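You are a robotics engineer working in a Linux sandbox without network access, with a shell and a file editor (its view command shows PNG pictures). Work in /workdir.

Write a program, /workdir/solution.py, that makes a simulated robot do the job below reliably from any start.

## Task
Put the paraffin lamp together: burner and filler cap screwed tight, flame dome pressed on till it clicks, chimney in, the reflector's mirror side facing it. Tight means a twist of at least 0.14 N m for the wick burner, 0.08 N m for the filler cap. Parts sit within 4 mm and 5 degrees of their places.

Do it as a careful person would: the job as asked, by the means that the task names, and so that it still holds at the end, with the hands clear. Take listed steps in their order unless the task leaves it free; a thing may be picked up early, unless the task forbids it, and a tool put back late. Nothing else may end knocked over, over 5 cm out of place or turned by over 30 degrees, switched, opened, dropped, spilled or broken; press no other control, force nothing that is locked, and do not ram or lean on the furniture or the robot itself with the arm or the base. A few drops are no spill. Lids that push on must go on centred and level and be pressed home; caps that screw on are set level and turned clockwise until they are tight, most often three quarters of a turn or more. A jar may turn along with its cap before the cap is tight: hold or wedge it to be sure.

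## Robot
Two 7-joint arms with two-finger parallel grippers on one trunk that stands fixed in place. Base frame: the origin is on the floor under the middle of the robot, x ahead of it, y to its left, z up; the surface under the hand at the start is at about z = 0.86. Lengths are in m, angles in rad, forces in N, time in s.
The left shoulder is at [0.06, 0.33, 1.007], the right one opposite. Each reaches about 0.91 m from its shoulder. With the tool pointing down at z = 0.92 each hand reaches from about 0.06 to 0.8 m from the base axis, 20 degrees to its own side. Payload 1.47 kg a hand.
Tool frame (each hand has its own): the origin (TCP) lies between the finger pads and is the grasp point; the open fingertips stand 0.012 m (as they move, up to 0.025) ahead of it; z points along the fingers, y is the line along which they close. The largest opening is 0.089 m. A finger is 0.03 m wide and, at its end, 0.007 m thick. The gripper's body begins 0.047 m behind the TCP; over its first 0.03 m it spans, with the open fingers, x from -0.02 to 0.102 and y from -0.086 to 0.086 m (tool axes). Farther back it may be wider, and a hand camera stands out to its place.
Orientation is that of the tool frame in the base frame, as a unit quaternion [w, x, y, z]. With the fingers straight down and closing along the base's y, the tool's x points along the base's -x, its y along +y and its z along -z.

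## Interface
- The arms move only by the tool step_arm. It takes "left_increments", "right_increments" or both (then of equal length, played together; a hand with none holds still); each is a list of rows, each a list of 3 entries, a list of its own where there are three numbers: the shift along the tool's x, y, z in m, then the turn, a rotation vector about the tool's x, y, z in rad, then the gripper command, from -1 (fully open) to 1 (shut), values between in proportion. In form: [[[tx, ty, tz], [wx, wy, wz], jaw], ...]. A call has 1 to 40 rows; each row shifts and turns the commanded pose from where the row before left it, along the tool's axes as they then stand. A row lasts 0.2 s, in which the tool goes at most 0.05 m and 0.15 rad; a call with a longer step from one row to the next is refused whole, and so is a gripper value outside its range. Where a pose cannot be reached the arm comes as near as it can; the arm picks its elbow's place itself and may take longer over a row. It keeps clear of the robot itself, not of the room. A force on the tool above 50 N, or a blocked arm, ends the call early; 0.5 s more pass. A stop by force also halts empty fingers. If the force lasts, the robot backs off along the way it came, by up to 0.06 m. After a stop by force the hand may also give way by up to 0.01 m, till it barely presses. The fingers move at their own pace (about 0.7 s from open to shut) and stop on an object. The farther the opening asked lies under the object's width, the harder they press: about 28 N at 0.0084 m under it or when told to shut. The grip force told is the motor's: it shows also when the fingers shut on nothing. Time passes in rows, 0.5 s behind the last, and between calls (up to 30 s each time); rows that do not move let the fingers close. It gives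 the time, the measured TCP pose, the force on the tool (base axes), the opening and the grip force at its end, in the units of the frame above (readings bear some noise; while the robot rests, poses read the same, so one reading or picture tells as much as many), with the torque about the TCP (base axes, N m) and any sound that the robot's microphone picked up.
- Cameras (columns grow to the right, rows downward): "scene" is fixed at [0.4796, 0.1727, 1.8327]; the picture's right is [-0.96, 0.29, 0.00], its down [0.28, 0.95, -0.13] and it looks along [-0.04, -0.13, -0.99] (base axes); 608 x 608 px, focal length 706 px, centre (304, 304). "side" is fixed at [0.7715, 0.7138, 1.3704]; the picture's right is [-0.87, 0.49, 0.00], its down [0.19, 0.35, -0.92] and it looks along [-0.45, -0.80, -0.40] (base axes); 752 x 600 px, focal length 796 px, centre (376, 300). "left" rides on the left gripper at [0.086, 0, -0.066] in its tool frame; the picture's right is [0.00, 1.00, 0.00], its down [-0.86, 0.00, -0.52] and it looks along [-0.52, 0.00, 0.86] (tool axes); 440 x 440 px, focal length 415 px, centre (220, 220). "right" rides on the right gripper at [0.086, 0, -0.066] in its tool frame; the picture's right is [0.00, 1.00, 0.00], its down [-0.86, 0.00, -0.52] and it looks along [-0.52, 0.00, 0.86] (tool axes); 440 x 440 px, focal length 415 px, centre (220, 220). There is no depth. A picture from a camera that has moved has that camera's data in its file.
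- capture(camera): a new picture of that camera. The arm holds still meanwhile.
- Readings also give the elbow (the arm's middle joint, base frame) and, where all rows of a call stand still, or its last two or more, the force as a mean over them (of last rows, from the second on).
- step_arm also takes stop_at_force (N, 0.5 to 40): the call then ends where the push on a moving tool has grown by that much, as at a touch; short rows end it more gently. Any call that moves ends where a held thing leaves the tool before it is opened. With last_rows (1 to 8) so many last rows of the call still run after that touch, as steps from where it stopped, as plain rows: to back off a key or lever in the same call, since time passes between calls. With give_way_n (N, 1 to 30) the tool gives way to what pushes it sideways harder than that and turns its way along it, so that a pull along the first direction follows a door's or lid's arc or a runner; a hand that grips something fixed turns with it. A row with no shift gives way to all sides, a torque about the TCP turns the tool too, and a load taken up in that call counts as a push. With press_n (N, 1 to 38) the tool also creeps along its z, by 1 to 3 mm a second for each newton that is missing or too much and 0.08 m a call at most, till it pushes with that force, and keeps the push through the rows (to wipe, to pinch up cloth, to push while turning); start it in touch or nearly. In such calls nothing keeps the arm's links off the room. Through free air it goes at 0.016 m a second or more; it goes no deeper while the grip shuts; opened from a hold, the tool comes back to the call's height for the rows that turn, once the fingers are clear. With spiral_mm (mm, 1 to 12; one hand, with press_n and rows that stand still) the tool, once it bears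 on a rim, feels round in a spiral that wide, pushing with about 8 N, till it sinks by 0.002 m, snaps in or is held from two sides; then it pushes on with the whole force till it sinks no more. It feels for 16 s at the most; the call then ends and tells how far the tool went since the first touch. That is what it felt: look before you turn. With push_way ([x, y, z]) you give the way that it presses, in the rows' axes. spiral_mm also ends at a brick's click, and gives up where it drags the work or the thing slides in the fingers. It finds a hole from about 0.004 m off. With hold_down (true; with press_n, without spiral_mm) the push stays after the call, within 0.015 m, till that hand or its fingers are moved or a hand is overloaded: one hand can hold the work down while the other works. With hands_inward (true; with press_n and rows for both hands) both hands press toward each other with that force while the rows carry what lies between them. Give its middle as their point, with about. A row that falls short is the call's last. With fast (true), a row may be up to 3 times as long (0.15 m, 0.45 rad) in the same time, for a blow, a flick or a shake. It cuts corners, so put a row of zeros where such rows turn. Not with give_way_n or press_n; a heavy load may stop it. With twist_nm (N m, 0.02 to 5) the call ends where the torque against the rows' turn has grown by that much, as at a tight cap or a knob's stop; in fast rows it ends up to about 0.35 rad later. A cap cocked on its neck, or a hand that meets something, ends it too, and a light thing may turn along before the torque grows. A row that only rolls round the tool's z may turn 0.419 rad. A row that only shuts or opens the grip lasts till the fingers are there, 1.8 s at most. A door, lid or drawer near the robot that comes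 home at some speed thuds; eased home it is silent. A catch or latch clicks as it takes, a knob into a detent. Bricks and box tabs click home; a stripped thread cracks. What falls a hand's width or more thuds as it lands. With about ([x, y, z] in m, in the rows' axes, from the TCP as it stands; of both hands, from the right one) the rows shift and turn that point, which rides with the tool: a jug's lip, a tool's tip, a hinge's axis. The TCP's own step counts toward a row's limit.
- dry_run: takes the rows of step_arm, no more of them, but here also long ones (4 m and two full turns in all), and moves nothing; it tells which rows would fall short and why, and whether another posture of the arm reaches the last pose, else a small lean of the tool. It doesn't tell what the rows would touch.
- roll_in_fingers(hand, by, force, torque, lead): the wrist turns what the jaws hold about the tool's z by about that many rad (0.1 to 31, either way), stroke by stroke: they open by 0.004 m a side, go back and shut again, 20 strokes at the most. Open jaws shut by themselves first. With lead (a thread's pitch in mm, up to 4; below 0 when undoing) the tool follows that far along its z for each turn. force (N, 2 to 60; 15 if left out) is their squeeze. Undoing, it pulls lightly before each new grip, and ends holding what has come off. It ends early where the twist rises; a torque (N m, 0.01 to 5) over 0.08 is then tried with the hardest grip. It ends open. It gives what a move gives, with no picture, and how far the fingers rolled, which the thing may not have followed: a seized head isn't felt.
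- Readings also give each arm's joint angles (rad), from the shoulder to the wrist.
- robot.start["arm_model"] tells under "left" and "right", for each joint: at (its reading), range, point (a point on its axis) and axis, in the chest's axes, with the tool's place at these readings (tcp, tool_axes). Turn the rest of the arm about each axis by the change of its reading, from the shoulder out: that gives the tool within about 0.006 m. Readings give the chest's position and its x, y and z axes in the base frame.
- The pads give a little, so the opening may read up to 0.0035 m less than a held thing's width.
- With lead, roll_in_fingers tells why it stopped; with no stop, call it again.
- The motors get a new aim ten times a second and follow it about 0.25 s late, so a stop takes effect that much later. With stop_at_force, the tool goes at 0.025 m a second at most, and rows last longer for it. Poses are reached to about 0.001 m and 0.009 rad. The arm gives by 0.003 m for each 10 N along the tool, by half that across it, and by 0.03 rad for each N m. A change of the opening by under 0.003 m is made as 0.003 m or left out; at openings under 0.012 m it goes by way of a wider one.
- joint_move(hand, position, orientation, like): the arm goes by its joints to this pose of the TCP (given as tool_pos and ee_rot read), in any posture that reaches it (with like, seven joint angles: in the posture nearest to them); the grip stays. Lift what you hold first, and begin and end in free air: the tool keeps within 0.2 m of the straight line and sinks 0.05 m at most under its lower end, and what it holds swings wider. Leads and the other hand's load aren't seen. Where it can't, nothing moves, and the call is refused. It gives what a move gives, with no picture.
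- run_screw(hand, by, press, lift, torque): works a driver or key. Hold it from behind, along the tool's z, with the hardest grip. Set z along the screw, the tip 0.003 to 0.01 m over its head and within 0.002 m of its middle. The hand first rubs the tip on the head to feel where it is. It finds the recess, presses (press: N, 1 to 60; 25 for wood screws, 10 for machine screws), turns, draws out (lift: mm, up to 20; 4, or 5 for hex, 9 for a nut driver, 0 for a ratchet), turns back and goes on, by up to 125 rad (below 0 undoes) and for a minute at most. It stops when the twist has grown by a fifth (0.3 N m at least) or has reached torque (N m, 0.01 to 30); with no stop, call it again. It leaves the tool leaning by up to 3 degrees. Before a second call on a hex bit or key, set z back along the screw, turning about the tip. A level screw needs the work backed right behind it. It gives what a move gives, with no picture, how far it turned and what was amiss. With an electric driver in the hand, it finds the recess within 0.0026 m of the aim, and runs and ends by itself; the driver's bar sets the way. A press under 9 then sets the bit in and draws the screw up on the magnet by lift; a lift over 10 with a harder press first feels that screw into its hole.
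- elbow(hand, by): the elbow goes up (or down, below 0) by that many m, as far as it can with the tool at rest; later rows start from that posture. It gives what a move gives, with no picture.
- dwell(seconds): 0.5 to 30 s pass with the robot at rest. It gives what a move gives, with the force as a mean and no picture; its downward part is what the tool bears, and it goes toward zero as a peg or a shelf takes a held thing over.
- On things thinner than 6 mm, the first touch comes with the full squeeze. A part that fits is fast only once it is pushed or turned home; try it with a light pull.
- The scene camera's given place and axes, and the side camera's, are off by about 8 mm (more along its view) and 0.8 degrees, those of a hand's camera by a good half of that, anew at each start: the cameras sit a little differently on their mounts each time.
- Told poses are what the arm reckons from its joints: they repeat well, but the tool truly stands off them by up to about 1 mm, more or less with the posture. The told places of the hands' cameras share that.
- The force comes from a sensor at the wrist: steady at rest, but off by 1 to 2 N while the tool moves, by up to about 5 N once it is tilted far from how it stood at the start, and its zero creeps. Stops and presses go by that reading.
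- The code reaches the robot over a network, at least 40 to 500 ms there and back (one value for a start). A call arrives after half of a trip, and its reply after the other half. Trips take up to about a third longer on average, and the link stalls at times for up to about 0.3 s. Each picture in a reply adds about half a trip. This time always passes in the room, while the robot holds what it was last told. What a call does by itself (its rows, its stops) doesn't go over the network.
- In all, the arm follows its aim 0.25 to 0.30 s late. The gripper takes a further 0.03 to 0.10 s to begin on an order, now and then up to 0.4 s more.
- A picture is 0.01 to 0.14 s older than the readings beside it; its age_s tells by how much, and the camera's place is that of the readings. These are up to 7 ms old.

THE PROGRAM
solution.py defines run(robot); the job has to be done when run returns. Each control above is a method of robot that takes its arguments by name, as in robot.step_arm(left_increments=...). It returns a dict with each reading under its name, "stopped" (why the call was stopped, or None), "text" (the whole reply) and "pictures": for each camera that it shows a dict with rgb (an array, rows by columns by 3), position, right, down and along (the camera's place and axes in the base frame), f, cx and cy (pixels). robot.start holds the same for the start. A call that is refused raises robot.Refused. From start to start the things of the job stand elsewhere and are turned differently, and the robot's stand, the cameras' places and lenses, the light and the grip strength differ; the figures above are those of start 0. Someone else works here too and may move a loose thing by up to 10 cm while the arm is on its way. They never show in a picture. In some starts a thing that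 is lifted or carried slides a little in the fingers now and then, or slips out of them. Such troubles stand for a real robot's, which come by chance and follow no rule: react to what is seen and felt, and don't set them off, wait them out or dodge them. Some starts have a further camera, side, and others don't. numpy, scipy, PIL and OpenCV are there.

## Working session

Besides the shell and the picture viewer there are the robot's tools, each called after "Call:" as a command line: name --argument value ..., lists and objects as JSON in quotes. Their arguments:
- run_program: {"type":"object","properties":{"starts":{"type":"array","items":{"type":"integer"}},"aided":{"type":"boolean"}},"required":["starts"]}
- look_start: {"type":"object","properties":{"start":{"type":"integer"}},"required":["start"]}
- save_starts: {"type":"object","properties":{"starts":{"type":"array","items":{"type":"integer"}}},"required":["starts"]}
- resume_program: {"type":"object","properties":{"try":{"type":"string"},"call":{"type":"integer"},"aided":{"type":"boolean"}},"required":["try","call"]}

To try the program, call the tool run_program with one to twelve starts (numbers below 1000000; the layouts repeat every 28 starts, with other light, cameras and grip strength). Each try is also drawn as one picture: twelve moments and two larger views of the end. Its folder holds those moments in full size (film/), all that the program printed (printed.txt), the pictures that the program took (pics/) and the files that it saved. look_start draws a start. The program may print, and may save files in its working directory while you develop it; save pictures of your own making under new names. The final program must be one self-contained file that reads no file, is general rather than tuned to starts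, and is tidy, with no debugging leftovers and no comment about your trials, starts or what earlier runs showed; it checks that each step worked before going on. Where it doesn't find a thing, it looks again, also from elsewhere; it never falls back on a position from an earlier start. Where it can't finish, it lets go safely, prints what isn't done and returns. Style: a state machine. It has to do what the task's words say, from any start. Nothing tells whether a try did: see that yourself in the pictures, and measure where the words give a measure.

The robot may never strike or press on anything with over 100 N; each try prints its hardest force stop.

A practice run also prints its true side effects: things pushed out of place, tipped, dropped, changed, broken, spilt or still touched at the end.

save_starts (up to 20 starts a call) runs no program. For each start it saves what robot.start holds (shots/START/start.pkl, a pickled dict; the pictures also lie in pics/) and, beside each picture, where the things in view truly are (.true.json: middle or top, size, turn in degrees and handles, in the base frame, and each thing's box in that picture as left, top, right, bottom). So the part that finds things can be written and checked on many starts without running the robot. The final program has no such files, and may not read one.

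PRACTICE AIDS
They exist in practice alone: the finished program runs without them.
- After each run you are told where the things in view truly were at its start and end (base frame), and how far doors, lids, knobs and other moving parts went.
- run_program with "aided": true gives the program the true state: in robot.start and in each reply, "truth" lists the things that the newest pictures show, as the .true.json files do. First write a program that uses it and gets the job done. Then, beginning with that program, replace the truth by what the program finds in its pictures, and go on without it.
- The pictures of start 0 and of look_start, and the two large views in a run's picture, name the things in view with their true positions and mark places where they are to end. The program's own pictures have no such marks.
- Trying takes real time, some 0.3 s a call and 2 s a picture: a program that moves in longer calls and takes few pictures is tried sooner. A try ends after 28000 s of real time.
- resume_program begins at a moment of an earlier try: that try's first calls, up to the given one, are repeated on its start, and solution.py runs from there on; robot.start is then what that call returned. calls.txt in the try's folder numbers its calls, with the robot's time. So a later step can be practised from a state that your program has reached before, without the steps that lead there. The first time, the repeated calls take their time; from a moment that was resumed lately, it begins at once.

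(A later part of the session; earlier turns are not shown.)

```bash
cd /workdir && cat src/40_vision.py src/42_colours.py src/45_search.py
```

```text
# --------------------------------------------------------------------------
# Vision: fitting the edges of known shapes to pictures
# --------------------------------------------------------------------------

class Estimate:
    """A pose that a fit may change: shifts and turns in the pivot's frame, each with its spread."""

    def __init__(self, sigma, base=np.eye(4), pivot=np.eye(4)):
        self.sigma, self.base, self.pivot = np.array(sigma, float), base, pivot
        self.change = np.zeros(6)

    @property
    def frame(self):
        return self.pivot @ shift(self.change[:3])

    @property
    def pose(self):
        return self.frame @ turn(self.change[3:]) @ inv(self.pivot) @ self.base


def sample(image, pixels):
    pixels = pixels.astype(np.float32)
    return cv2.remap(image, pixels[..., 0], pixels[..., 1], cv2.INTER_LINEAR, borderMode=cv2.BORDER_REPLICATE)


class View:
    """A picture, its camera, and the robot's parts that stood in its way."""
    OPPONENT = np.array([[0.33, 0.8, 0.4], [0.33, -0.8, 0.4], [0.33, 0.0, -0.8]], np.float32)
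    SLACK = np.array([0.8 * MM] * 3 + [0.002] * 3)

    def __init__(self, picture, mount, hands=(), balls=np.zeros((0, 4))):
        self.rgb, self.mount, self.hands, self.balls = picture["rgb"], mount, hands, balls
        left, _, right = np.linalg.svd(np.column_stack([picture[key] for key in ("right", "down", "along")]))
        self.told = shift(picture["position"])
        self.told[:3, :3] = left @ right
        self.slack = Estimate(self.SLACK, pivot=shift(picture["position"]))
        self.focal, self.middle = picture["f"], np.array([picture["cx"], picture["cy"]]) - 0.5
        self.tones = cv2.GaussianBlur(self.rgb.astype(np.float32) @ self.OPPONENT, (0, 0), 0.7)
        self.grains, self.masks = {}, None
        self.update()

    def update(self):
        self.pose = self.slack.pose @ self.told @ self.mount.pose
        self.eye = self.pose[:3, 3]

    def project(self, points):
        local = (points - self.eye) @ self.pose[:3, :3]
        return self.middle + self.focal * local[..., :2] / np.maximum(local[..., 2:], 1e-3)

    def shows(self, pixels, border=3):
        return ((pixels > border) & (pixels < np.array(self.rgb.shape[1::-1]) - 1 - border)).all(-1)

    def pixel_size(self, point):
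        return norm(point - self.eye) / self.focal

    def ground(self, pixels, height):
        """Where the pixels' rays meet a level plane."""
        pixels = np.atleast_2d(pixels)
        rays = np.c_[(pixels - self.middle) / self.focal, np.ones(len(pixels))] @ self.pose[:3, :3].T
        return self.eye + rays * (height - self.eye[2]) / rays[:, 2:]

    def hidden(self, points, others=()):
        hidden = behind_balls(points, self.eye, self.balls)
        for hand, pose in self.hands:
            hidden |= hand.hides(points, self.eye, pose, margin=1 * MM)
        for thing in others:
            hidden |= thing.hides(points, self.eye)
        return hidden

    def grain(self, blur):
        """At each pixel, how clear an edge is and which way it runs (as a doubled angle)."""
        if blur not in self.grains:
            tones = cv2.GaussianBlur(self.tones, (0, 0), blur / 3)
            dy, dx = np.gradient(tones * (1 + blur) ** 0.5, axis=(0, 1))
            tensor = np.dstack([(dx * dx - dy * dy).sum(2), 2 * (dx * dy).sum(2), (dx * dx + dy * dy).sum(2)])
            tensor = cv2.GaussianBlur(tensor, (0, 0), blur * 0.6)
            self.grains[blur] = np.pad(tensor[1:-1, 1:-1, :2] / (tensor[1:-1, 1:-1, 2:] + 60), ((1, 1), (1, 1), (0, 0)))
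        return self.grains[blur]

    def normals(self, points, tangents):
        along = unit(self.project(points + 1e-4 * tangents) - self.project(points))
        return along[:, ::-1] * [1, -1]

    def match(self, points, tangents, reach):
        """The picture's edge nearest to each model point: its pixel, normal and weight."""
        pixels, normals = self.project(points), self.normals(points, tangents)
        steps = np.arange(-reach - 1, reach + 1.01, 0.5)
        lines = pixels[:, None] + steps[:, None] * normals[:, None]
        tones = sum(sample(self.tones, lines + side * normals[:, None, ::-1] * [1, -1]) for side in (-1.2, 0, 1.2)) / 3
        slope, steps = norm(tones[:, 2:] - tones[:, :-2], axis=2), steps[2:-2]
        peaks = (slope[:, 1:-1] >= slope[:, 2:]) & (slope[:, 1:-1] > slope[:, :-2])
        merit = peaks * np.sqrt(slope[:, 1:-1]) * np.exp(-0.5 * (steps / (0.6 * reach)) ** 2)
        best = merit.argmax(1)
        before, peak, after = (slope[np.arange(len(best)), best + k] for k in range(3))
        offset = steps[best] + np.clip(0.25 * (before - after) / np.minimum(before - 2 * peak + after, -1e-6), -1, 1)
        weight = (merit.max(1) > 0) * peak ** 2 / (peak ** 2 + 25) * self.shows(pixels)
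        return pixels + offset[:, None] * normals, normals, weight


def behind_balls(points, eye, balls):
    ways, offsets = unit(eye - points), balls[:, :3] - points[:, None]
    along = np.clip((offsets * ways[:, None]).sum(2), 0, norm(eye - points, axis=1)[:, None])
    return (norm(offsets - along[..., None] * ways[:, None], axis=2) < balls[:, 3]).any(1)


def visible_edges(thing, pose, view, others=()):
    """The thing's edges that this view shows, in the thing's own frame."""
    points, tangents = thing.edges(pose, view.eye, 3 * view.pixel_size(thing.centre(pose)))
    placed = carry(pose, points)
    seen = view.shows(view.project(placed))
    seen[seen] = ~view.hidden(placed[seen], [other for other in others if other is not thing])
    return points[seen], tangents[seen]


def leverage(frame, points, gradients):
    """How residuals with these gradients change when the points shift and turn in the frame."""
    local = gradients @ frame[:3, :3]
    return np.c_[local, np.cross(carry(inv(frame), points), local)]


def fit(subjects, views, others=(), reaches=(6, 4, 3, 2), cameras=()):
    """Moves the estimates of {thing: Estimate} until the things' edges lie on the pictures' edges.

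    Cameras names what else may move: the "slack" of each view, the "mount" of each camera.
    """
    unknowns = list(dict.fromkeys([*subjects.values(), *(getattr(v, c) for c in cameras for v in views)]))
    columns = {unknown: slice(6 * i, 6 * i + 6) for i, unknown in enumerate(unknowns)}
    sigma = np.concatenate([unknown.sigma for unknown in unknowns])
    for reach in reaches:
        edges = {(thing, view): visible_edges(thing, estimate.pose, view, others)
                 for thing, estimate in subjects.items() for view in views}
        for _ in range(3):
            matrix = np.eye(len(sigma))
            vector = np.concatenate([unknown.change for unknown in unknowns]) / np.maximum(sigma, 1e-9)
            for (thing, view), (points, tangents) in edges.items():
                if len(points) < 3:
                    continue
                estimate = subjects[thing]
                pose = estimate.pose
                points, tangents = carry(pose, points), tangents @ pose[:3, :3].T
                targets, normals, weights = view.match(points, tangents, reach)
                pixels, depth = view.project(points), (points - view.eye) @ view.pose[:3, 2]
                residuals = ((pixels - targets) * normals).sum(1)
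                gradients = np.c_[view.focal * normals, ((view.middle - pixels) * normals).sum(1)]
                gradients = gradients @ view.pose[:3, :3].T / depth[:, None]
                jacobian = np.zeros((len(points), len(sigma)))
                jacobian[:, columns[estimate]] = leverage(estimate.frame, points, gradients)
                for unknown, frame in ((view.slack, view.slack.frame), (view.mount, view.pose)):
                    if unknown in columns:
                        jacobian[:, columns[unknown]] = -leverage(frame, points, gradients)
                jacobian *= sigma
                weighted = jacobian.T * weights / (1 + (3 * residuals / reach) ** 2)
                matrix += weighted @ jacobian
                vector += weighted @ residuals
            step = -sigma * np.linalg.solve(matrix, vector)
            for unknown in unknowns:
                unknown.change += step[columns[unknown]]
            for view in views:
                view.update()
def tints(view):
    """For each pixel: how warm, how green and how bright it is, as logarithms."""
    red, green, blue = np.moveaxis(cv2.GaussianBlur(view.rgb.astype(np.float32), (0, 0), 0.8) + 6, -1, 0)
    return np.dstack([np.log(red / blue), np.log(green / np.sqrt(red * blue)), np.log(green)])


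def red_pixels(view):
    red, green, blue = np.moveaxis(view.rgb.astype(np.float32), -1, 0)
    return (red - green > 0.2 * (red + green + blue)) & (green - blue < 0.25 * (red - green))


class Palette:
    """One camera's colours of the board and the table, by which its pixels are sorted."""

    def __init__(self, views, bench):
        places = grid(0.28, 0.01) + bench.board.pose[:3, 3]
        places[:, 2] = bench.support(places)
        seen = {TABLE: [], BOARD_TOP: []}
        for view in views:
            pixels = view.project(places)
            clear = view.shows(pixels) & ~view.hidden(places + 2 * MM * UP, [bench.tank])
            colours = sample(tints(view), pixels[None])[0]
            for height in seen:
                seen[height].append(colours[clear & (places[:, 2] == height)])
        self.board = np.median(np.vstack(seen[BOARD_TOP]), axis=0)
        self.table = np.median(np.vstack(seen[TABLE]), axis=0) - self.board

    def sort(self, view, board):
        """Masks of bare ground and of the parts' colours."""
        warm, green, bright = np.moveaxis(tints(view) - self.board.astype(np.float32), -1, 0)
        rough = np.hypot(*np.gradient(cv2.GaussianBlur(bright, (0, 0), 0.7)))
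        pixels = np.indices(warm.shape)[::-1].reshape(2, -1).T
        on_board = (board.distance(view.ground(pixels, BOARD_TOP)) < 2 * MM).reshape(warm.shape)
        table = ((np.abs(warm - self.table[0]) < 0.2) & (np.abs(green - self.table[1]) < 0.035)
                 & (bright > self.table[2] - 0.9) & (rough < 0.06))
        slab = on_board & (np.abs(warm) < 0.1) & (np.abs(green) < 0.025) & (rough < 0.035)
        bare = (table & ~on_board) | slab
        patches, _ = ndimage.label(ndimage.binary_opening(bare, iterations=2))
        wide = np.bincount(patches.ravel()) * view.pixel_size(board.pose[:3, 3]) ** 2 > 0.07 ** 2
        return {"bare": (patches > 0) & wide[patches], "red": red_pixels(view),
                "brass": ~bare & (green > 0.045) & (green < 0.25) & (warm > 0.55),
                "pale": ~bare & (np.abs(warm - 0.05) < 0.25) & (np.abs(green + 0.02) < 0.07)}
Guess = namedtuple("Guess", "pose offsets step sigma axes", defaults=[np.eye(4)])
Sighting = namedtuple("Sighting", "evidence agreement pose")

FLAT = [0.01, 0.01, 0, 0, 0, 0.1]
FREE = [4 * MM, 4 * MM, 3 * MM, 0.15, 0.15, 0.15]
UNTURNED = [3 * MM, 3 * MM, 3 * MM, 0, 0, 0]


def edge_votes(thing, pose, views, offsets=np.zeros((1, 3)), tolerance=0.0, others=None):
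    """For each offset of the pose: how much of the thing's edges the pictures show, and how much they could."""
    total, count = np.zeros((2, len(offsets)))
    for view in views:
        size = view.pixel_size(thing.centre(pose))
        blur = int(np.clip(2 ** np.round(np.log2(tolerance / size + 0.1)), 1, 8))
        if others is None:
            points, tangents = thing.edges(pose, view.eye, (2 + blur) * size)
        else:
            points, tangents = visible_edges(thing, pose, view, others)
        if not len(points):
            continue
        points = carry(pose, points)
        x, y = view.normals(points, tangents @ pose[:3, :3].T).T
        pixels = view.project(points + offsets[:, None])
        grain, shown = sample(view.grain(blur), pixels), view.shows(pixels)
        total += (shown * (grain[..., 0] * (x * x - y * y) + grain[..., 1] * 2 * x * y)).sum(1)
        count += shown.sum(1)
    return total, count + 10


def sighting(thing, pose, views, others=()):
    """Agreement is the share of the edges that show; evidence also grows with their number."""
    (total,), (count,) = edge_votes(thing, pose, views, others=others)
    return Sighting(total / np.sqrt(count), total / count, pose)


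def locate(thing, guesses, views, others=(), keep=4):
    """The best sighting near any of the guesses: each is tried at its offsets, the best few are fitted."""
    found = []
    for guess in guesses:
        total, count = edge_votes(thing, guess.pose, views, guess.offsets, guess.step)
        scores = total / np.sqrt(count)
        found.append((scores.max(), shift(guess.offsets[scores.argmax()]) @ guess.pose, guess))
    sightings = []
    for _, pose, guess in sorted(found, key=lambda entry: -entry[0])[:keep]:
        estimate = Estimate(guess.sigma, pose, shift(thing.centre(pose) - guess.axes[:3, 3]) @ guess.axes)
        fit({thing: estimate}, views, others)
        sightings.append(sighting(thing, estimate.pose, views, others))
    return max(sightings, key=lambda seen: seen.evidence)


def resting_guesses(part, place, bench, radius, step):
    """Every way in which the part can rest near a place."""
    guesses = []
    for height in np.unique(bench.support(place + grid(radius + 0.01, 0.005))):
        for rest in part.rests:
            sigma = FLAT if abs(rest[2, 2]) > 0.999 else FREE
            guesses.append(Guess(shift(place[0], place[1], height) @ rest, grid(radius, step), step, sigma))
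    return guesses


def patches(part, view, mask, bench):
    """Places where the view shows a patch of the part's colour and size that no known thing explains."""
    ground = bench.clutter.CORNER + 0.003 * np.moveaxis(np.mgrid[:330, :530, 7:8], 0, -1)[:, :, 0]
    pixels = view.project(ground)
    colour = sample(mask.astype(np.float32), pixels) * view.shows(pixels)
    near, around = (cv2.GaussianBlur(colour, (0, 0), share * part.size / 0.003) for share in (0.3, 0.9))
    contrast = (near - around) * (ground[..., 0] > bench.clutter.edge)
    peaks = (contrast == ndimage.maximum_filter(contrast, 9)) & (contrast > 0.04)
    found = []
    for pixel, place, strength in zip(pixels[peaks], ground[peaks], contrast[peaks]):
        place = view.ground(pixel, bench.support(place) + 0.01)[0]
        ray = spread(place, place + 0.17 * unit(view.eye - place), 2 * MM)
        if not view.hidden(place[None])[0] and all(t.distance(ray).min() > 2 * MM for t in bench.things([part])):
            found.append((strength, place))
    return sorted(found, key=lambda patch: -patch[0])
```

```bash
cd /workdir && cat src/50_rig.py src/60_planner.py
```

```text
# --------------------------------------------------------------------------
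# Moving the arms
# --------------------------------------------------------------------------

Load = namedtuple("Load", "part grasp")
Move = namedtuple("Move", "cost path joints")


class Rig:
    """The robot's controls and readings, and the room that its arms have."""
    PARKED = {hand: np.array([1.05 * side, -0.55, 0, 1.65, 0, 2.1, 0]) for hand, side in zip(HANDS, (1, -1))}
    TRAVEL_MARGIN = 0.025

    def __init__(self, robot, bench):
        self.robot, self.bench, self.reading = robot, bench, robot.start
        chest = np.array(robot.start["chest position"])
        self.arms = {hand: Arm(robot.start["arm_model"][hand], chest) for hand in HANDS}
        self.posts = [(np.array([-0.03, 0.0]), 0.06, 2.0)] + [(arm.shoulder[:2], 0.09, 1.08) for arm in self.arms.values()]
        self.aim = {hand: self.tool(hand) for hand in HANDS}
        self.jaws = {hand: OPENING for hand in HANDS}
        self.load = {hand: None for hand in HANDS}
        self.sounds, self.settled = [], False
        self.random = np.random.default_rng(0)

    # Readings

    def tool(self, hand):
        w, x, y, z = self.reading[f"{hand}_ee_rot"]
        return shift(self.reading[f"{hand}_tool_pos"]) @ turn(Rotation.from_quat([x, y, z, w]).as_rotvec())

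    def joints(self, hand):
        return self.arms[hand].signs * self.reading[f"{hand}_joint angles"]

    def width(self, hand):
        return self.reading[f"{hand}_gripper_width"]

    def force(self, hand):
        return np.array(self.reading[f"{hand}_wrist_force"])

    def torque(self, hand):
        return np.array(self.reading[f"{hand}_wrist_torque"])

    def balls(self, hand):
        return np.c_[self.arms[hand].balls(self.joints(hand))[0], Arm.RADII]

    def call(self, control, **arguments):
        """Runs a control that moves or waits; tells why it was stopped, if it was."""
        self.reading = getattr(self.robot, control)(**arguments)
        self.settled = control == "dwell"
        if self.reading.get("heard"):
            self.sounds.append(str(self.reading["heard"]))
        for hand, load in self.load.items():
            if load and self.width(hand) < max(load.grasp.width - 0.012, 0.2 * load.grasp.width):
                self.unload(hand)
                load.part.pose, self.aim[hand] = None, self.tool(hand)
                raise Trouble(f"the {load.part.name} slipped out")
            if load:
                load.part.pose = self.tool(hand) @ inv(load.grasp.pose)
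        return self.reading["stopped"]

    def hold(self, hand, part, width):
        """Notes that the part, where it is now, rides with this hand."""
        self.load[hand], part.held = Load(part, Grasp(inv(part.pose) @ self.tool(hand), width, 0.0)), True

    def unload(self, hand):
        self.load[hand].part.held, self.load[hand] = False, None

    def settle(self):
        if not self.settled:
            self.call("dwell", seconds=0.5)

    # Room

    def room(self, hand, points, skip, within, alone):
        """Distances from points to all that this arm must not touch; alone leaves the other arm out."""
        result = self.bench.distance(points, skip, within)
        for place, radius, top in self.posts:
            if norm(place - self.arms[hand].shoulder[:2]) > 0:
                result = np.minimum(result, post_distance(points, place, radius, top))
        if not alone:
            other = OTHER[hand]
            balls = self.balls(other)
            squares = (points ** 2).sum(-1)[..., None] + (balls[:, :3] ** 2).sum(1) - 2 * points @ balls[:, :3].T
            result = np.minimum(result, (np.sqrt(np.abs(squares)) - balls[:, 3]).min(-1) - 0.02)
            result = np.minimum(result, Gripper.at(self.width(other)).distance(points, self.tool(other), within + 0.02) - 0.02)
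            if self.load[other]:
                part, grasp = self.load[other]
                result = np.minimum(result, part.distance(points, self.tool(other) @ inv(grasp.pose)) - 0.02)
        return result

    def hand_room(self, hand, tools, width, load=None, skip=(), alone=False):
        gripper = Gripper.at(width)
        points, pads = gripper.points, gripper.pads
        if load:
            points = np.vstack([points, carry(inv(load.grasp.pose), load.part.points)])
            pads = np.pad(pads, (0, len(load.part.points)))
        result = (tools[:, 2, :3] @ points.T - pads).min(1) + tools[:, 2, 3] - TABLE
        above = np.flatnonzero(result > -0.01)
        for batch in np.array_split(above, len(above) // 200 + 1) if len(above) else ():
            result[batch] = (self.room(hand, carry(tools[batch], points), skip, 0.05, alone) - pads).min(1)
        return result

    def arm_room(self, hand, joints, skip=(), alone=False):
        arm = self.arms[hand]
        centres, tools = arm.balls(joints), arm.forward(joints)[0]
        result = (self.room(hand, centres, skip, 0.14, alone) - Arm.RADII).min(1)
        front = carry(tools, np.array([[0, 0, -0.01], [0, 0, -0.08], [0.07, 0, -0.08], [0, 0, -0.17]]))
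        to_upper_arm = (norm(front[:, :, None] - centres[:, None, :4], axis=-1) - Arm.RADII[:4]).min((1, 2))
        to_base = post_distance(front, arm.shoulder[:2], 0.09, 1.08).min(1)
        return np.minimum(result, np.minimum(to_upper_arm, to_base) - 0.06)

    def moves(self, hand, paths, width, skip=(), alone=False, margin=1.5 * MM, seeds=None):
        """For each path (straight steps through a few tool poses) the easiest Move, or None."""
        arm, count = self.arms[hand], paths.shape[1]
        spare = np.full(len(paths), 0.05)
        for k in np.roll(np.arange(count), -2):
            open_paths = np.flatnonzero(spare >= margin)
            spare[open_paths] = np.minimum(spare[open_paths], self.hand_room(hand, paths[open_paths, k], width, None, skip, alone))
        owners = np.flatnonzero(spare >= margin)
        starts = arm.seeds(paths[owners, 0]) if seeds is None else np.tile(seeds, (len(owners), 1, 1))
        owners, joints = np.repeat(owners, starts.shape[1]), starts.reshape(-1, 1, 7)
        costs = 1.5 * np.exp(-(spare[owners] - margin) / 0.005)
        for k in range(count):
            if not len(owners):
                break
            step, good = arm.solve(paths[owners, k], joints[:, -1], 8 if k else 24)
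            good &= (np.abs(step - joints[:, -1]).max(1) < 0.7) | (k == 0)
            owners, costs, joints = owners[good], costs[good], np.concatenate([joints, step[:, None]], 1)[good]
            if len(owners):
                room = self.arm_room(hand, joints[:, -1], skip, alone)
                costs += (arm.strain(joints[:, -1]) + np.exp(-np.maximum(room, 0) / 0.02)) / count
                good = room > max(margin, 0.005)
                owners, costs, joints = owners[good], costs[good], joints[good]
        result = [None] * len(paths)
        for i in np.argsort(-costs):
            result[owners[i]] = Move(costs[i], paths[owners[i]], joints[i, 1:])
        return result

    # Travel through free air

    def route(self, hand, goal):
        """Postures that lead clear of everything to the goal: a lazily checked road map."""
        arm, start = self.arms[hand], self.joints(hand)

        def room(joints):
            hands = self.hand_room(hand, arm.forward(joints)[0], self.width(hand), self.load[hand])
            return np.minimum(hands, self.arm_room(hand, joints))

        def is_free(joints):
            ramps = at_ends + 0.12 * arm.length(joints[:, None] - ends)
            return room(joints) >= np.minimum(ramps.min(1), self.TRAVEL_MARGIN) - 2 * MM

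        def is_open(a, b):
            line = np.linspace(a, b, int(arm.length(b - a) / 0.008) + 3)[1:-1]
            return all(is_free(line[k::4]).all() for k in (2, 0, 1, 3) if len(line) > k)

        ends = np.array([start, goal])
        at_ends = room(ends)
        if is_open(start, goal):
            return [goal]
        for count in (60, 150, 300):
            shares = np.clip(self.random.uniform(-0.4, 1.4, (count, 1)), 0, 1)
            noise = self.random.normal([0, -0.5, 0, 0, 0, 0.3, 0], 1, (count, 7)) * self.random.uniform(0.05, count / 150, (count, 1))
            nodes = np.clip(start + shares * (goal - start) + noise, Arm.LOW, Arm.HIGH)
            nodes = np.vstack([ends, nodes[is_free(nodes)]])
            lengths, checked = arm.length(nodes[:, None] - nodes) + 0.15, set()
            lengths[0, 1] = lengths[1, 0] = np.inf
            for _ in range(count):
                total, before = dijkstra(lengths, indices=1, return_predecessors=True)
                if np.isinf(total[0]):
                    break
                chain = [0]
                while chain[-1] != 1:
                    chain.append(before[chain[-1]])
                for a, b in zip(chain, chain[1:]):
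                    if (a, b) not in checked and not is_open(nodes[a], nodes[b]):
                        lengths[a, b] = lengths[b, a] = np.inf
                        break
                    checked.add((a, b))
                else:
                    return nodes[chain[1:]]
        return None

    def follow(self, hand, route):
        for posture in route:
            self.hop(hand, self.joints(hand), posture)

    def travel(self, hand, goal):
        route = self.route(hand, goal)
        if route is None:
            raise Trouble(f"no clear way for the {hand} arm")
        self.follow(hand, route)

    def hop(self, hand, start, goal, splits=3):
        """One straight move of the joints, in halves if it bulges too much for the robot's liking."""
        tools = self.arms[hand].forward(np.linspace(start, goal, 9))[0]
        places = tools[:, :3, 3]
        bulge = norm(places - np.linspace(places[0], places[-1], 9), axis=1).max()
        sag = places[[0, -1], 2].min() - places[:, 2].min()
        if not splits or (bulge < 0.1 and sag < 0.03 and np.abs(goal - start).max() < 2.5):
            try:
                stopped = self.call("joint_move", hand=hand, position=places[-1].tolist(), like=(self.arms[hand].signs * goal).tolist(),
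                                    orientation=np.roll(Rotation.from_matrix(tools[-1, :3, :3]).as_quat(), 1).tolist())
            except self.robot.Refused as refusal:
                if not splits:
                    raise Trouble(f"the {hand} arm refused a move") from refusal
            else:
                self.aim[hand] = self.tool(hand) if stopped else tools[-1]
                if stopped:
                    raise Trouble(f"the {hand} arm was stopped: {stopped}")
                return
        self.hop(hand, start, (start + goal) / 2, splits - 1)
        self.hop(hand, (start + goal) / 2, goal, splits - 1)

    def is_parked(self, hand):
        return np.abs(self.joints(hand) - self.PARKED[hand]).max() < 0.4

    def park(self, hand):
        if not self.is_parked(hand):
            self.travel(hand, self.PARKED[hand])

    # Straight moves and the fingers

    def rows(self, hand, rows, **options):
        """Runs rows of (shift, turn, opening); tells why they were stopped, if they were."""
        goal, increments = self.aim[hand], []
        for offset, vector, opening in rows:
            goal = goal @ shift(offset) @ turn(vector)
            increments.append([[*map(float, offset)], [*map(float, vector)], float(1 - 2 * opening / OPENING)])
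        self.jaws[hand] = rows[-1][2]
        try:
            stopped = self.call("step_arm", **{f"{hand}_increments": increments}, **options)
        except self.robot.Refused as refusal:
            raise Trouble(f"the {hand} arm refused a move: {refusal}") from refusal
        self.aim[hand] = self.tool(hand) if stopped else goal
        return stopped

    def slide(self, hand, goal, stride=0.012, guard=None, swivel=0.06):
        """Goes straight to a pose. With a guard (N) it tells whether a touch ended the move."""
        start = self.aim[hand]
        span = max(norm(goal[:3, 3] - start[:3, 3]) / stride, norm(rotation_vector(inv(start) @ goal)) / swivel)
        poses = [between(start, goal, share) for share in np.linspace(0, 1, min(int(span), 39) + 2)]
        steps = [inv(a) @ b for a, b in zip(poses, poses[1:])]
        rows = [(step[:3, 3], rotation_vector(step), self.jaws[hand]) for step in steps]
        stopped = self.rows(hand, rows, **({"stop_at_force": guard} if guard else {}))
        if not guard and (stopped or norm(self.tool(hand)[:3, 3] - goal[:3, 3]) > 0.008):
            raise Trouble(f"the {hand} hand did not get through: {stopped}")
        if stopped:
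            way = (goal - start)[:3, 3]
            self.aim[hand] = between(start, goal, (self.tool(hand) - start)[:3, 3] @ way / (way @ way))
        return bool(stopped)

    def grip(self, hand, opening):
        opening = float(np.clip(opening, 0, OPENING))
        if abs(opening - self.jaws[hand]) > 0.5 * MM:
            self.rows(hand, [(STILL, STILL, opening)])

    def easing(self, hand, opening):
        """Rows that take any push and twist off the tool and then open the fingers."""
        step = inv(self.aim[hand]) @ self.tool(hand)
        return [(step[:3, 3], rotation_vector(step), self.jaws[hand]), (STILL, STILL, opening)]

    def relax(self, hand, opening):
        self.rows(hand, self.easing(hand, opening))

    def wind(self, hand, push, lead, span, twist):
        """Grips, pushes, and rolls clockwise until the twist has grown by that much; tells how far it rolled."""
        count, middle = int(np.ceil(span / 0.15)), self.aim[hand] @ yaw(span / 2)
        rows = [(STILL, STILL, 0), (push, STILL, 0)] + [(lead / count, span / count * UP, 0)] * count
        if self.rows(hand, rows, twist_nm=twist):
            return span / 2 + rotation_vector(inv(middle) @ self.tool(hand))[2]
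        return span

    def wind_back(self, hand, goal, opening):
        """Lets go, and rolls anticlockwise to a pose on the same axis."""
        angle = (rotation_vector(inv(goal) @ self.tool(hand))[2] + 0.5) % (2 * np.pi) - 0.5
        count, rest = int(abs(angle) / 0.3) + 1, inv(self.tool(hand) @ yaw(-angle)) @ goal
        self.rows(hand, self.easing(hand, opening) + [(STILL, -angle / count * UP, opening)] * count
                  + [(rest[:3, 3], rotation_vector(rest), opening)])


def post_distance(points, place, radius, top):
    aside = np.hypot(points[..., 0] - place[0], points[..., 1] - place[1]) - radius
    return np.hypot(np.maximum(aside, 0), np.maximum(points[..., 2] - top, 0)) + np.minimum(aside, 0) * (points[..., 2] < top)
# --------------------------------------------------------------------------
# Choosing grasps
# --------------------------------------------------------------------------

Plan = namedtuple("Plan", "cost hand grasp pick spot")
Stroke = namedtuple("Stroke", "cost hand tool span joints")


class Planner:
    """A move's path runs from a standoff in to the part (index 2), and from there straight up."""
    STANDOFF, RISE = 0.06, 0.045
    DETOUR = 3.0

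    def __init__(self, rig, bench):
        self.rig, self.bench = rig, bench

    def path(self, tools):
        back = [tools @ shift(0, 0, -share * self.STANDOFF) for share in (1, 0.5, 0)]
        return np.stack(back + [shift(share * self.RISE * UP) @ tools for share in (0.5, 1)], -3)

    def options(self, hand, part, pose, grasps, gap):
        """The easiest move for each of the numbered grasps that can be made with the part at this pose."""
        spins, best = np.array([yaw(spin) for spin in part.spins]), {}
        for width in {grasp.width for grasp in grasps.values()}:
            numbers = [number for number, grasp in grasps.items() if grasp.width == width]
            tools = np.vstack([pose @ spins @ grasps[number].pose for number in numbers])
            clear = self.rig.hand_room(hand, tools, width, skip=[part], alone=True) > 1.5 * MM
            moves = self.rig.moves(hand, self.path(tools[clear]), width + gap, [part], alone=True)
            for number, move in zip(np.repeat(numbers, len(spins))[clear], moves):
                if move and (number not in best or move.cost < best[number].cost):
                    best[number] = move
        return best

    def pairs(self, hand, part, picks, puts, spot=None):
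        return [Plan(picks[n].cost + puts[n].cost + part.grasps[n].cost, hand, part.grasps[n], picks[n], spot)
                for n in picks if n in puts]

    def rests(self, part):
        """Poses in which the part could be set down for a new grasp."""
        spots = self.bench.free_spots(part)
        return [shift(spot) @ rest for spot in spots for rest in part.steady] + self.bench.stands(part)

    def plan(self, part):
        """The best way to bring the part to its seat, or to a spot from which it can get there."""
        every, seat = dict(enumerate(part.grasps)), part.place()
        picks = {hand: self.options(hand, part, part.pose, every, PICK_GAP) for hand in HANDS}
        if not any(picks.values()):
            return None
        seats = {hand: self.options(hand, part, seat, every, DROP_GAP) for hand in HANDS}
        plans = [plan for hand in HANDS for plan in self.pairs(hand, part, picks[hand], seats[hand])]
        if cheapest(plans) and cheapest(plans).cost < 2 * self.DETOUR:
            return cheapest(plans)
        for spot in self.rests(part):
            there = cheapest([plan for hand in HANDS for plan in self.pairs(hand, part, picks[hand], self.options(
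                hand, part, spot, {n: every[n] for n in picks[hand]}, DROP_GAP), spot)])
            onward = there and cheapest([plan for hand in HANDS for plan in self.pairs(hand, part, self.options(
                hand, part, spot, {n: every[n] for n in seats[hand]}, PICK_GAP), seats[hand])])
            if onward:
                plans.append(there._replace(cost=max(there.cost, onward.cost) + self.DETOUR))
            if len(plans) > 3 and cheapest(plans).cost < 2 * self.DETOUR:
                break
        return cheapest(plans)

    def put(self, hand, pose):
        """The move that sets the hand's load down in this pose, if there is one."""
        part, grasp = self.rig.load[hand]
        return self.options(hand, part, pose, {0: grasp}, DROP_GAP).get(0)

    def stroke(self, part, tip, width, gap):
        """The widest free turn of a hand that stands over the part with its fingertips at this height."""
        grasp, strokes = Grasp(shift(0, 0, tip + fingertip(width)) @ pitch(np.pi), width, 0.0), []
        rolls = np.linspace(-2.3, 2.3, 93)
        for hand in HANDS:
            for move in self.options(hand, part, part.pose, {0: grasp}, gap).values():
                tools = move.path[2] @ np.array([yaw(roll - move.joints[2, 6]) for roll in rolls])
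                lowest = shift(0, 0, part.host.pose[2, 3] + part.seat[2, 3] - part.pose[2, 3]) @ tools
                room = np.min([self.rig.hand_room(hand, poses, width + gap, skip=[part], alone=True)
                               for poses in (lowest, shift(self.STANDOFF / 2 * UP) @ tools)], axis=0)
                arcs, count = ndimage.label(room > 1.5 * MM)
                if count:
                    first, last = np.flatnonzero(arcs == np.bincount(arcs)[1:].argmax() + 1)[[0, -1]]
                    span, joints = rolls[last] - rolls[first], np.r_[move.joints[0, :6], rolls[first]]
                    strokes.append(Stroke(move.cost + 1 / (span + 0.01), hand, tools[first], span, joints))
        return cheapest(strokes)


def cheapest(choices):
    return min(choices, key=lambda choice: choice.cost, default=None)
```

```bash
cd /workdir && cat src/55_eyes.py
```

```text
# --------------------------------------------------------------------------
# Looking
# --------------------------------------------------------------------------

class Eyes:
    """Takes the pictures and keeps the places of the things up to date."""
    SURE = 0.33
    LEVEL = np.array([[0.0, 0, 1, 0], [-1, 0, 0, 0], [0, -1, 0, 0], [0, 0, 0, 1]])

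    def __init__(self, rig, bench):
        self.rig, self.bench, self.palettes, self.lenses = rig, bench, {}, {}
        self.mounts = {hand: Estimate([5 * MM] * 3 + [0.008] * 3) for hand in HANDS}
        self.mounts["scene"] = Estimate([8 * MM, 8 * MM, 15 * MM] + [0.014] * 3)

    def look(self, camera):
        rig = self.rig
        rig.settle()
        view = View(rig.robot.capture(camera=camera)["pictures"][camera], self.mounts[camera],
                    [(Gripper.at(rig.width(hand)), rig.tool(hand)) for hand in HANDS],
                    np.vstack([rig.balls(hand) for hand in HANDS]))
        if camera in HANDS:
            self.lenses[camera] = inv(rig.tool(camera)) @ view.told
        if camera in self.palettes:
            self.sort(camera, view)
        return view

    def sort(self, camera, view):
        view.masks = self.palettes[camera].sort(view, self.bench.board)
        self.bench.clutter.carve(view, view.masks["bare"])

    def visit(self, clouds, distance, earlier=(), hands=HANDS, slopes=(40, 55, 70), skip=()):
        """Takes a picture of some clouds of points with a hand's camera, from another side than the earlier views."""
        rig, middle = self.rig, (np.vstack(clouds).min(0) + np.vstack(clouds).max(0)) / 2
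        choices = list(itertools.product(circle(16), np.radians(slopes), circle(4), (1, 1.3, 1.7)))
        cameras = np.array([shift(middle) @ yaw(way) @ pitch(slope) @ self.LEVEL @ yaw(roll)
                            @ shift(0, 0.05 * far * distance, -far * distance) for way, slope, roll, far in choices])
        costs = np.array([2.5 * (far - 1) for *_, far in choices])
        for view in earlier:
            costs += 3 * np.exp(-(np.arccos(np.clip(cameras[:, :3, 2] @ unit(middle - view.eye), -1, 1)) / 0.7) ** 2)
            costs += np.exp(-(norm(rotation_vector(inv(view.pose) @ cameras), axis=1) / 1.2) ** 2)
        ranked = []
        for hand in hands:
            tools = cameras @ inv(self.lenses[hand] @ self.mounts[hand].pose)
            moves = rig.moves(hand, tools[:, None], OPENING, alone=not rig.load[OTHER[hand]], margin=0.03)
            for move, cost, camera in zip(moves, costs, cameras):
                if move:
                    way = rig.arms[hand].length(move.joints[0] - rig.joints(hand)) + 0.5 * (not rig.is_parked(OTHER[hand]))
                    ranked.append((move.cost + cost + 0.7 * way, hand, move.joints[0], camera[:3, 3]))
        ranked = sorted(ranked, key=lambda entry: entry[0])[:120]
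        for _, hand, joints, _ in sorted(ranked, key=lambda e: e[0] + self.blindness(clouds, e[3], e[1], skip))[:3]:
            if not rig.load[OTHER[hand]]:
                rig.park(OTHER[hand])
            rig.grip(hand, OPENING)
            route = rig.route(hand, joints)
            if route is not None:
                rig.follow(hand, route)
                return self.look(hand)
        raise Trouble("no hand can get a view")

    def blindness(self, clouds, eye, hand, skip):
        """A cost that grows as known things or the other hand's work hide the clouds from an eye."""
        rig, other, cost = self.rig, OTHER[hand], 0.0
        for points in clouds:
            points = points[::max(1, len(points) // 30)]
            hidden = np.zeros(len(points), bool)
            if rig.load[other]:
                hidden |= Gripper.at(rig.width(other)).hides(points, eye, rig.tool(other))
                hidden |= behind_balls(points, eye, rig.balls(other))
            for thing in self.bench.things(skip):
                hidden |= thing.hides(points, eye, margin=-2 * MM)
            cost += 3 / (1.1 - hidden.mean())
        return cost

    # The tank and the cameras

    def find_tank(self):
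        """Finds the tank and its board in whichever picture shows them."""
        board, tank = self.bench.board, self.bench.tank
        views = {camera: self.look(camera) for camera in ("scene", *HANDS)}
        for view in views.values():
            across = int(0.12 / view.pixel_size(view.ground(view.middle, BOARD_TOP + TANK_TOP)[0]))
            red = cv2.blur(red_pixels(view).astype(np.float32), (across, across))
            place = view.ground(np.unravel_index(red.argmax(), red.shape)[::-1], BOARD_TOP + TANK_TOP)[0] - TANK_TOP * UP
            seen = locate(tank, [Guess(shift(place) @ yaw(a), grid(0.03, 0.003), 0.003, FLAT) for a in circle(36)], [view])
            if red.max() > 0.3 and seen.agreement > self.SURE:
                tank.pose = seen.pose
                guesses = [Guess(tank.pose @ yaw(a), grid(0.1, 0.008), 0.008, FLAT) for a in circle(120)]
                board.pose = locate(board, guesses, [view], [tank]).pose
                return views["scene"]
        raise Trouble("the tank is not to be seen")

    def calibrate(self):
        """Finds the tank, and from views all round it how each camera sits on its mount."""
        board, tank = self.bench.board, self.bench.tank
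        views = {"scene": [self.find_tank()], "left": [], "right": []}
        for hand in HANDS:
            for _ in range(4):
                views[hand].append(self.visit([tank.cloud()], 0.32, views[hand], [hand], (45, 60, 80), [tank]))
        every = sum(views.values(), [])
        for view in every:
            guess = Guess(tank.pose, grid(0.05, 0.003, view.pose[:3, :2].T), 0.003, [0.01] * 3 + [0.02] * 3)
            error = tank.pose @ inv(locate(tank, [guess], [view]).pose)
            view.slack.change = np.r_[carry(error, view.eye)[0] - view.eye, rotation_vector(error)]
            view.update()
        subjects = {thing: Estimate(FLAT, thing.pose, thing.pose) for thing in (tank, board)}
        for looseness in (30, 2, 1, 1):
            for view in every:
                view.slack.sigma = looseness * View.SLACK
            fit(subjects, every, [tank, board], cameras=["slack", "mount"])
            tank.pose, board.pose = subjects[tank].pose, subjects[board].pose
        for camera, own in views.items():
            if sighting(tank, tank.pose, own).agreement < self.SURE:
                raise Trouble(f"the {camera} camera's pictures do not fit the tank")
            self.palettes[camera] = Palette(own, self.bench)
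            for view in own:
                self.sort(camera, view)

    def follow(self, thing, views):
        """Where the tank or the board is now; it is searched for if it has been moved."""
        near = [Guess(thing.pose, grid(0.006, 0.002), 0.002, FLAT)]
        seen = locate(thing, near, views, self.bench.things())
        if seen.agreement < self.SURE + 0.1:
            far = [Guess(thing.pose @ yaw(a), grid(0.13, 0.004), 0.004, FLAT) for a in np.linspace(-0.8, 0.8, 9)]
            seen = max(seen, locate(thing, far, views), key=lambda s: s.evidence)
        if seen.agreement < self.SURE - 0.1:
            raise Trouble(f"the {thing.name} is not where it was")
        return seen.pose

    # Loose parts

    def survey(self, wanted):
        """Checks the known places in the scene picture and finds the wanted parts whose places are not known."""
        bench = self.bench
        scene = self.look("scene")
        moved = self.follow(bench.tank, [scene])
        if norm(bench.tank.cloud(moved) - bench.tank.cloud(), axis=1).max() > 0.008:
            bench.move_tank(moved)
        for part in wanted:
            if part.pose is not None and not part.mounted and not self.is_still_there(part, scene):
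                part.pose = None
        for part in sorted(wanted, key=lambda part: -part.radius):
            if part.pose is None:
                self.find(part, scene)
        bench.clutter.rebuild(bench.things())

    def is_still_there(self, part, view):
        guess = Guess(part.pose, grid(0.004, 0.001), 0.001, [2 * MM, 2 * MM, 0, 0, 0, 0])
        hidden = view.hidden(part.cloud(), self.bench.things([part])).mean() > 0.7
        return hidden or locate(part, [guess], [view], self.bench.things()).agreement > 0.2

    def homes(self, part):
        """Guesses for the part in its stand, and in its seat."""
        seats = [part.place()] if part.host is self.bench.tank or part.host.mounted else []
        return [Guess(pose, grid(0.006, 0.002), 0.002, FREE) for pose in self.bench.stands(part) + seats]

    def candidates(self, part, view):
        """Poses in which this view may show the part, the likeliest first."""
        bench, mask, ranked = self.bench, view.masks[part.colour], []
        for strength, place in patches(part, view, mask, bench)[:14]:
            guesses = resting_guesses(part, place, bench, part.radius / 2 + 0.004, 0.003)
            seen = locate(part, guesses, [view], bench.things(), keep=2)
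            colour = sample(mask.astype(np.float32), view.project(part.cloud(seen.pose))[None]).mean()
            ranked.append((seen.evidence * min(colour / 0.4, 1) * (0.2 + strength), seen.pose))
        poses = [pose for _, pose in sorted(ranked, key=lambda entry: -entry[0])]
        return bench.stands(part) + poses[:3] + [guess.pose for guess in self.homes(part)[-1:]]

    def find(self, part, view):
        """Looks closely at the likely places in this view until one turns out to hold the part."""
        self.bench.clutter.rebuild(self.bench.things())
        for pose in self.candidates(part, view):
            if self.inspect(part, pose):
                return True
        return False

    def search(self, part):
        """Looks over the table with the hands' cameras."""
        for y, x in itertools.product((0, 0.3, -0.3), (0.4, 0.7)):
            view = self.visit([grid(0.1, 0.05) + [x, y, BOARD_TOP]], 0.4, slopes=(50, 65, 80))
            if self.find(part, view):
                return True
        return False

    def inspect(self, part, pose):
        """Takes close views of a likely place; if they show the part, its pose is set."""
        bench, views, place = self.bench, [], part.centre(pose)
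        guesses = resting_guesses(part, place, bench, 0.022, 0.002)
        guesses += [guess for guess in self.homes(part) if norm(part.centre(guess.pose) - place) < 0.05]
        for _ in range(3):
            views = views[-1:] + [self.visit([part.cloud(pose)], 0.17 + 1.2 * part.radius, views, skip=[part])]
            seen = locate(part, guesses, views, bench.things([part]), keep=6)
            if sighting(part, seen.pose, views[-1:], bench.things([part])).agreement < self.SURE - 0.1:
                return False
            if len(views) > 1:
                estimate = Estimate(FREE, seen.pose, shift(part.centre(seen.pose)))
                fit({part: estimate}, views, bench.things([part]), (3, 2), ["slack"])
                if self.shows(part, estimate.pose, views):
                    part.pose = part.respun(estimate.pose)
                    return True
        return False

    def shows(self, part, pose, views):
        """Whether each of the views shows the part in this pose."""
        return all(sighting(part, pose, [view], self.bench.things([part])).agreement > self.SURE for view in views)

    def confirm(self, part, hand):
        """How far the part stands from its known place, as this hand's camera sees it; None if it is gone."""
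        guess = Guess(part.pose, grid(0.012, 0.001), 0.001, [3 * MM, 3 * MM, 0.3 * MM, 0.01, 0.01, 0.02])
        seen = locate(part, [guess], [self.look(hand)], self.bench.things())
        return part.centre(seen.pose) - part.centre() if seen.agreement > self.SURE - 0.1 else None

    # Parts at the lamp

    def measure(self, part, guesses, views, host):
        """Fits the part and what it goes onto in the same pictures, so that the cameras' errors cancel.

        The part keeps the attitude that it is expected to have unless one of the guesses fits clearly better.
        """
        bench = self.bench
        base = bench.board if host is bench.board else bench.tank
        if base is bench.tank:
            bench.move_tank(self.follow(base, views))
        for view in views:
            view.slack.sigma = 4 * View.SLACK
        subjects = {thing: Estimate([2 * MM, 2 * MM, 0, 0, 0, 0.02], thing.pose, thing.pose) for thing in (base, host)}
        fit(subjects, views, bench.things(), cameras=["slack"])
        expected = [Guess(shift(height * UP) @ part.pose, grid(0.004, 0.001), 0.001, UNTURNED) for height in (-2 * MM, 0, 2 * MM)]
        calm, turned = (locate(part, choice, views, bench.things()) for choice in (expected, guesses))
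        part.pose, sigma = (turned.pose, FREE) if turned.evidence > 1.1 * calm.evidence else (calm.pose, UNTURNED)
        subjects[part] = Estimate(sigma, part.pose, shift(part.centre()))
        fit(subjects, views, bench.things(), (3, 2), ["slack"])
        if base is bench.tank:
            bench.move_tank(subjects[base].pose)
        for thing, estimate in subjects.items():
            thing.pose = estimate.pose
        return sighting(part, part.pose, views, bench.things()).agreement > self.SURE

    def measure_load(self, hand, goal, host):
        """Measures the held part over its goal, with the own camera and from two sides with the other hand's."""
        rig, views = self.rig, [self.look(hand)]
        part, grasp = rig.load[hand]
        foot = part.points[part.points[:, 2] < 0.06]
        clouds = [carry(part.pose, foot), carry(goal, foot) + 0.02 * UP]
        for _ in range(2):
            views.append(self.visit(clouds, 0.2 + part.radius, views, [OTHER[hand]], (15, 30, 45), [part]))
        tool, expected = rig.tool(hand), part.pose
        pinch = tool @ shift(0, 0, fingertip(grasp.width) - 0.008)
        guesses = [Guess(pinch @ pitch(angle) @ inv(pinch) @ expected, grid(0.014, 0.0015, tool[:3, :3:2].T), 0.0015,
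                         [3 * MM, 1 * MM, 3 * MM, 0.03, 0.1, 0.03], tool) for angle in np.radians(np.arange(-32, 33, 4))]
        if not self.measure(part, guesses, views, host):
            part.pose = expected
            raise Trouble(f"the {part.name} is not to be made out in the fingers")
        rig.hold(hand, part, grasp.width)

    def measure_seated(self, part):
        """Measures a part that has been let go in its seat; tells whether it was seen there."""
        views, home = [], part.host.pose @ part.seat
        for _ in range(2):
            views.append(self.visit([part.cloud()], 0.2 + part.radius, views, slopes=(30, 45), skip=[part]))
        guesses = [Guess(shift(0, 0, height) @ home, grid(0.006, 0.001), 0.001, FREE) for height in np.arange(7) * 2 * MM]
        return self.measure(part, guesses, views, part.host)
```

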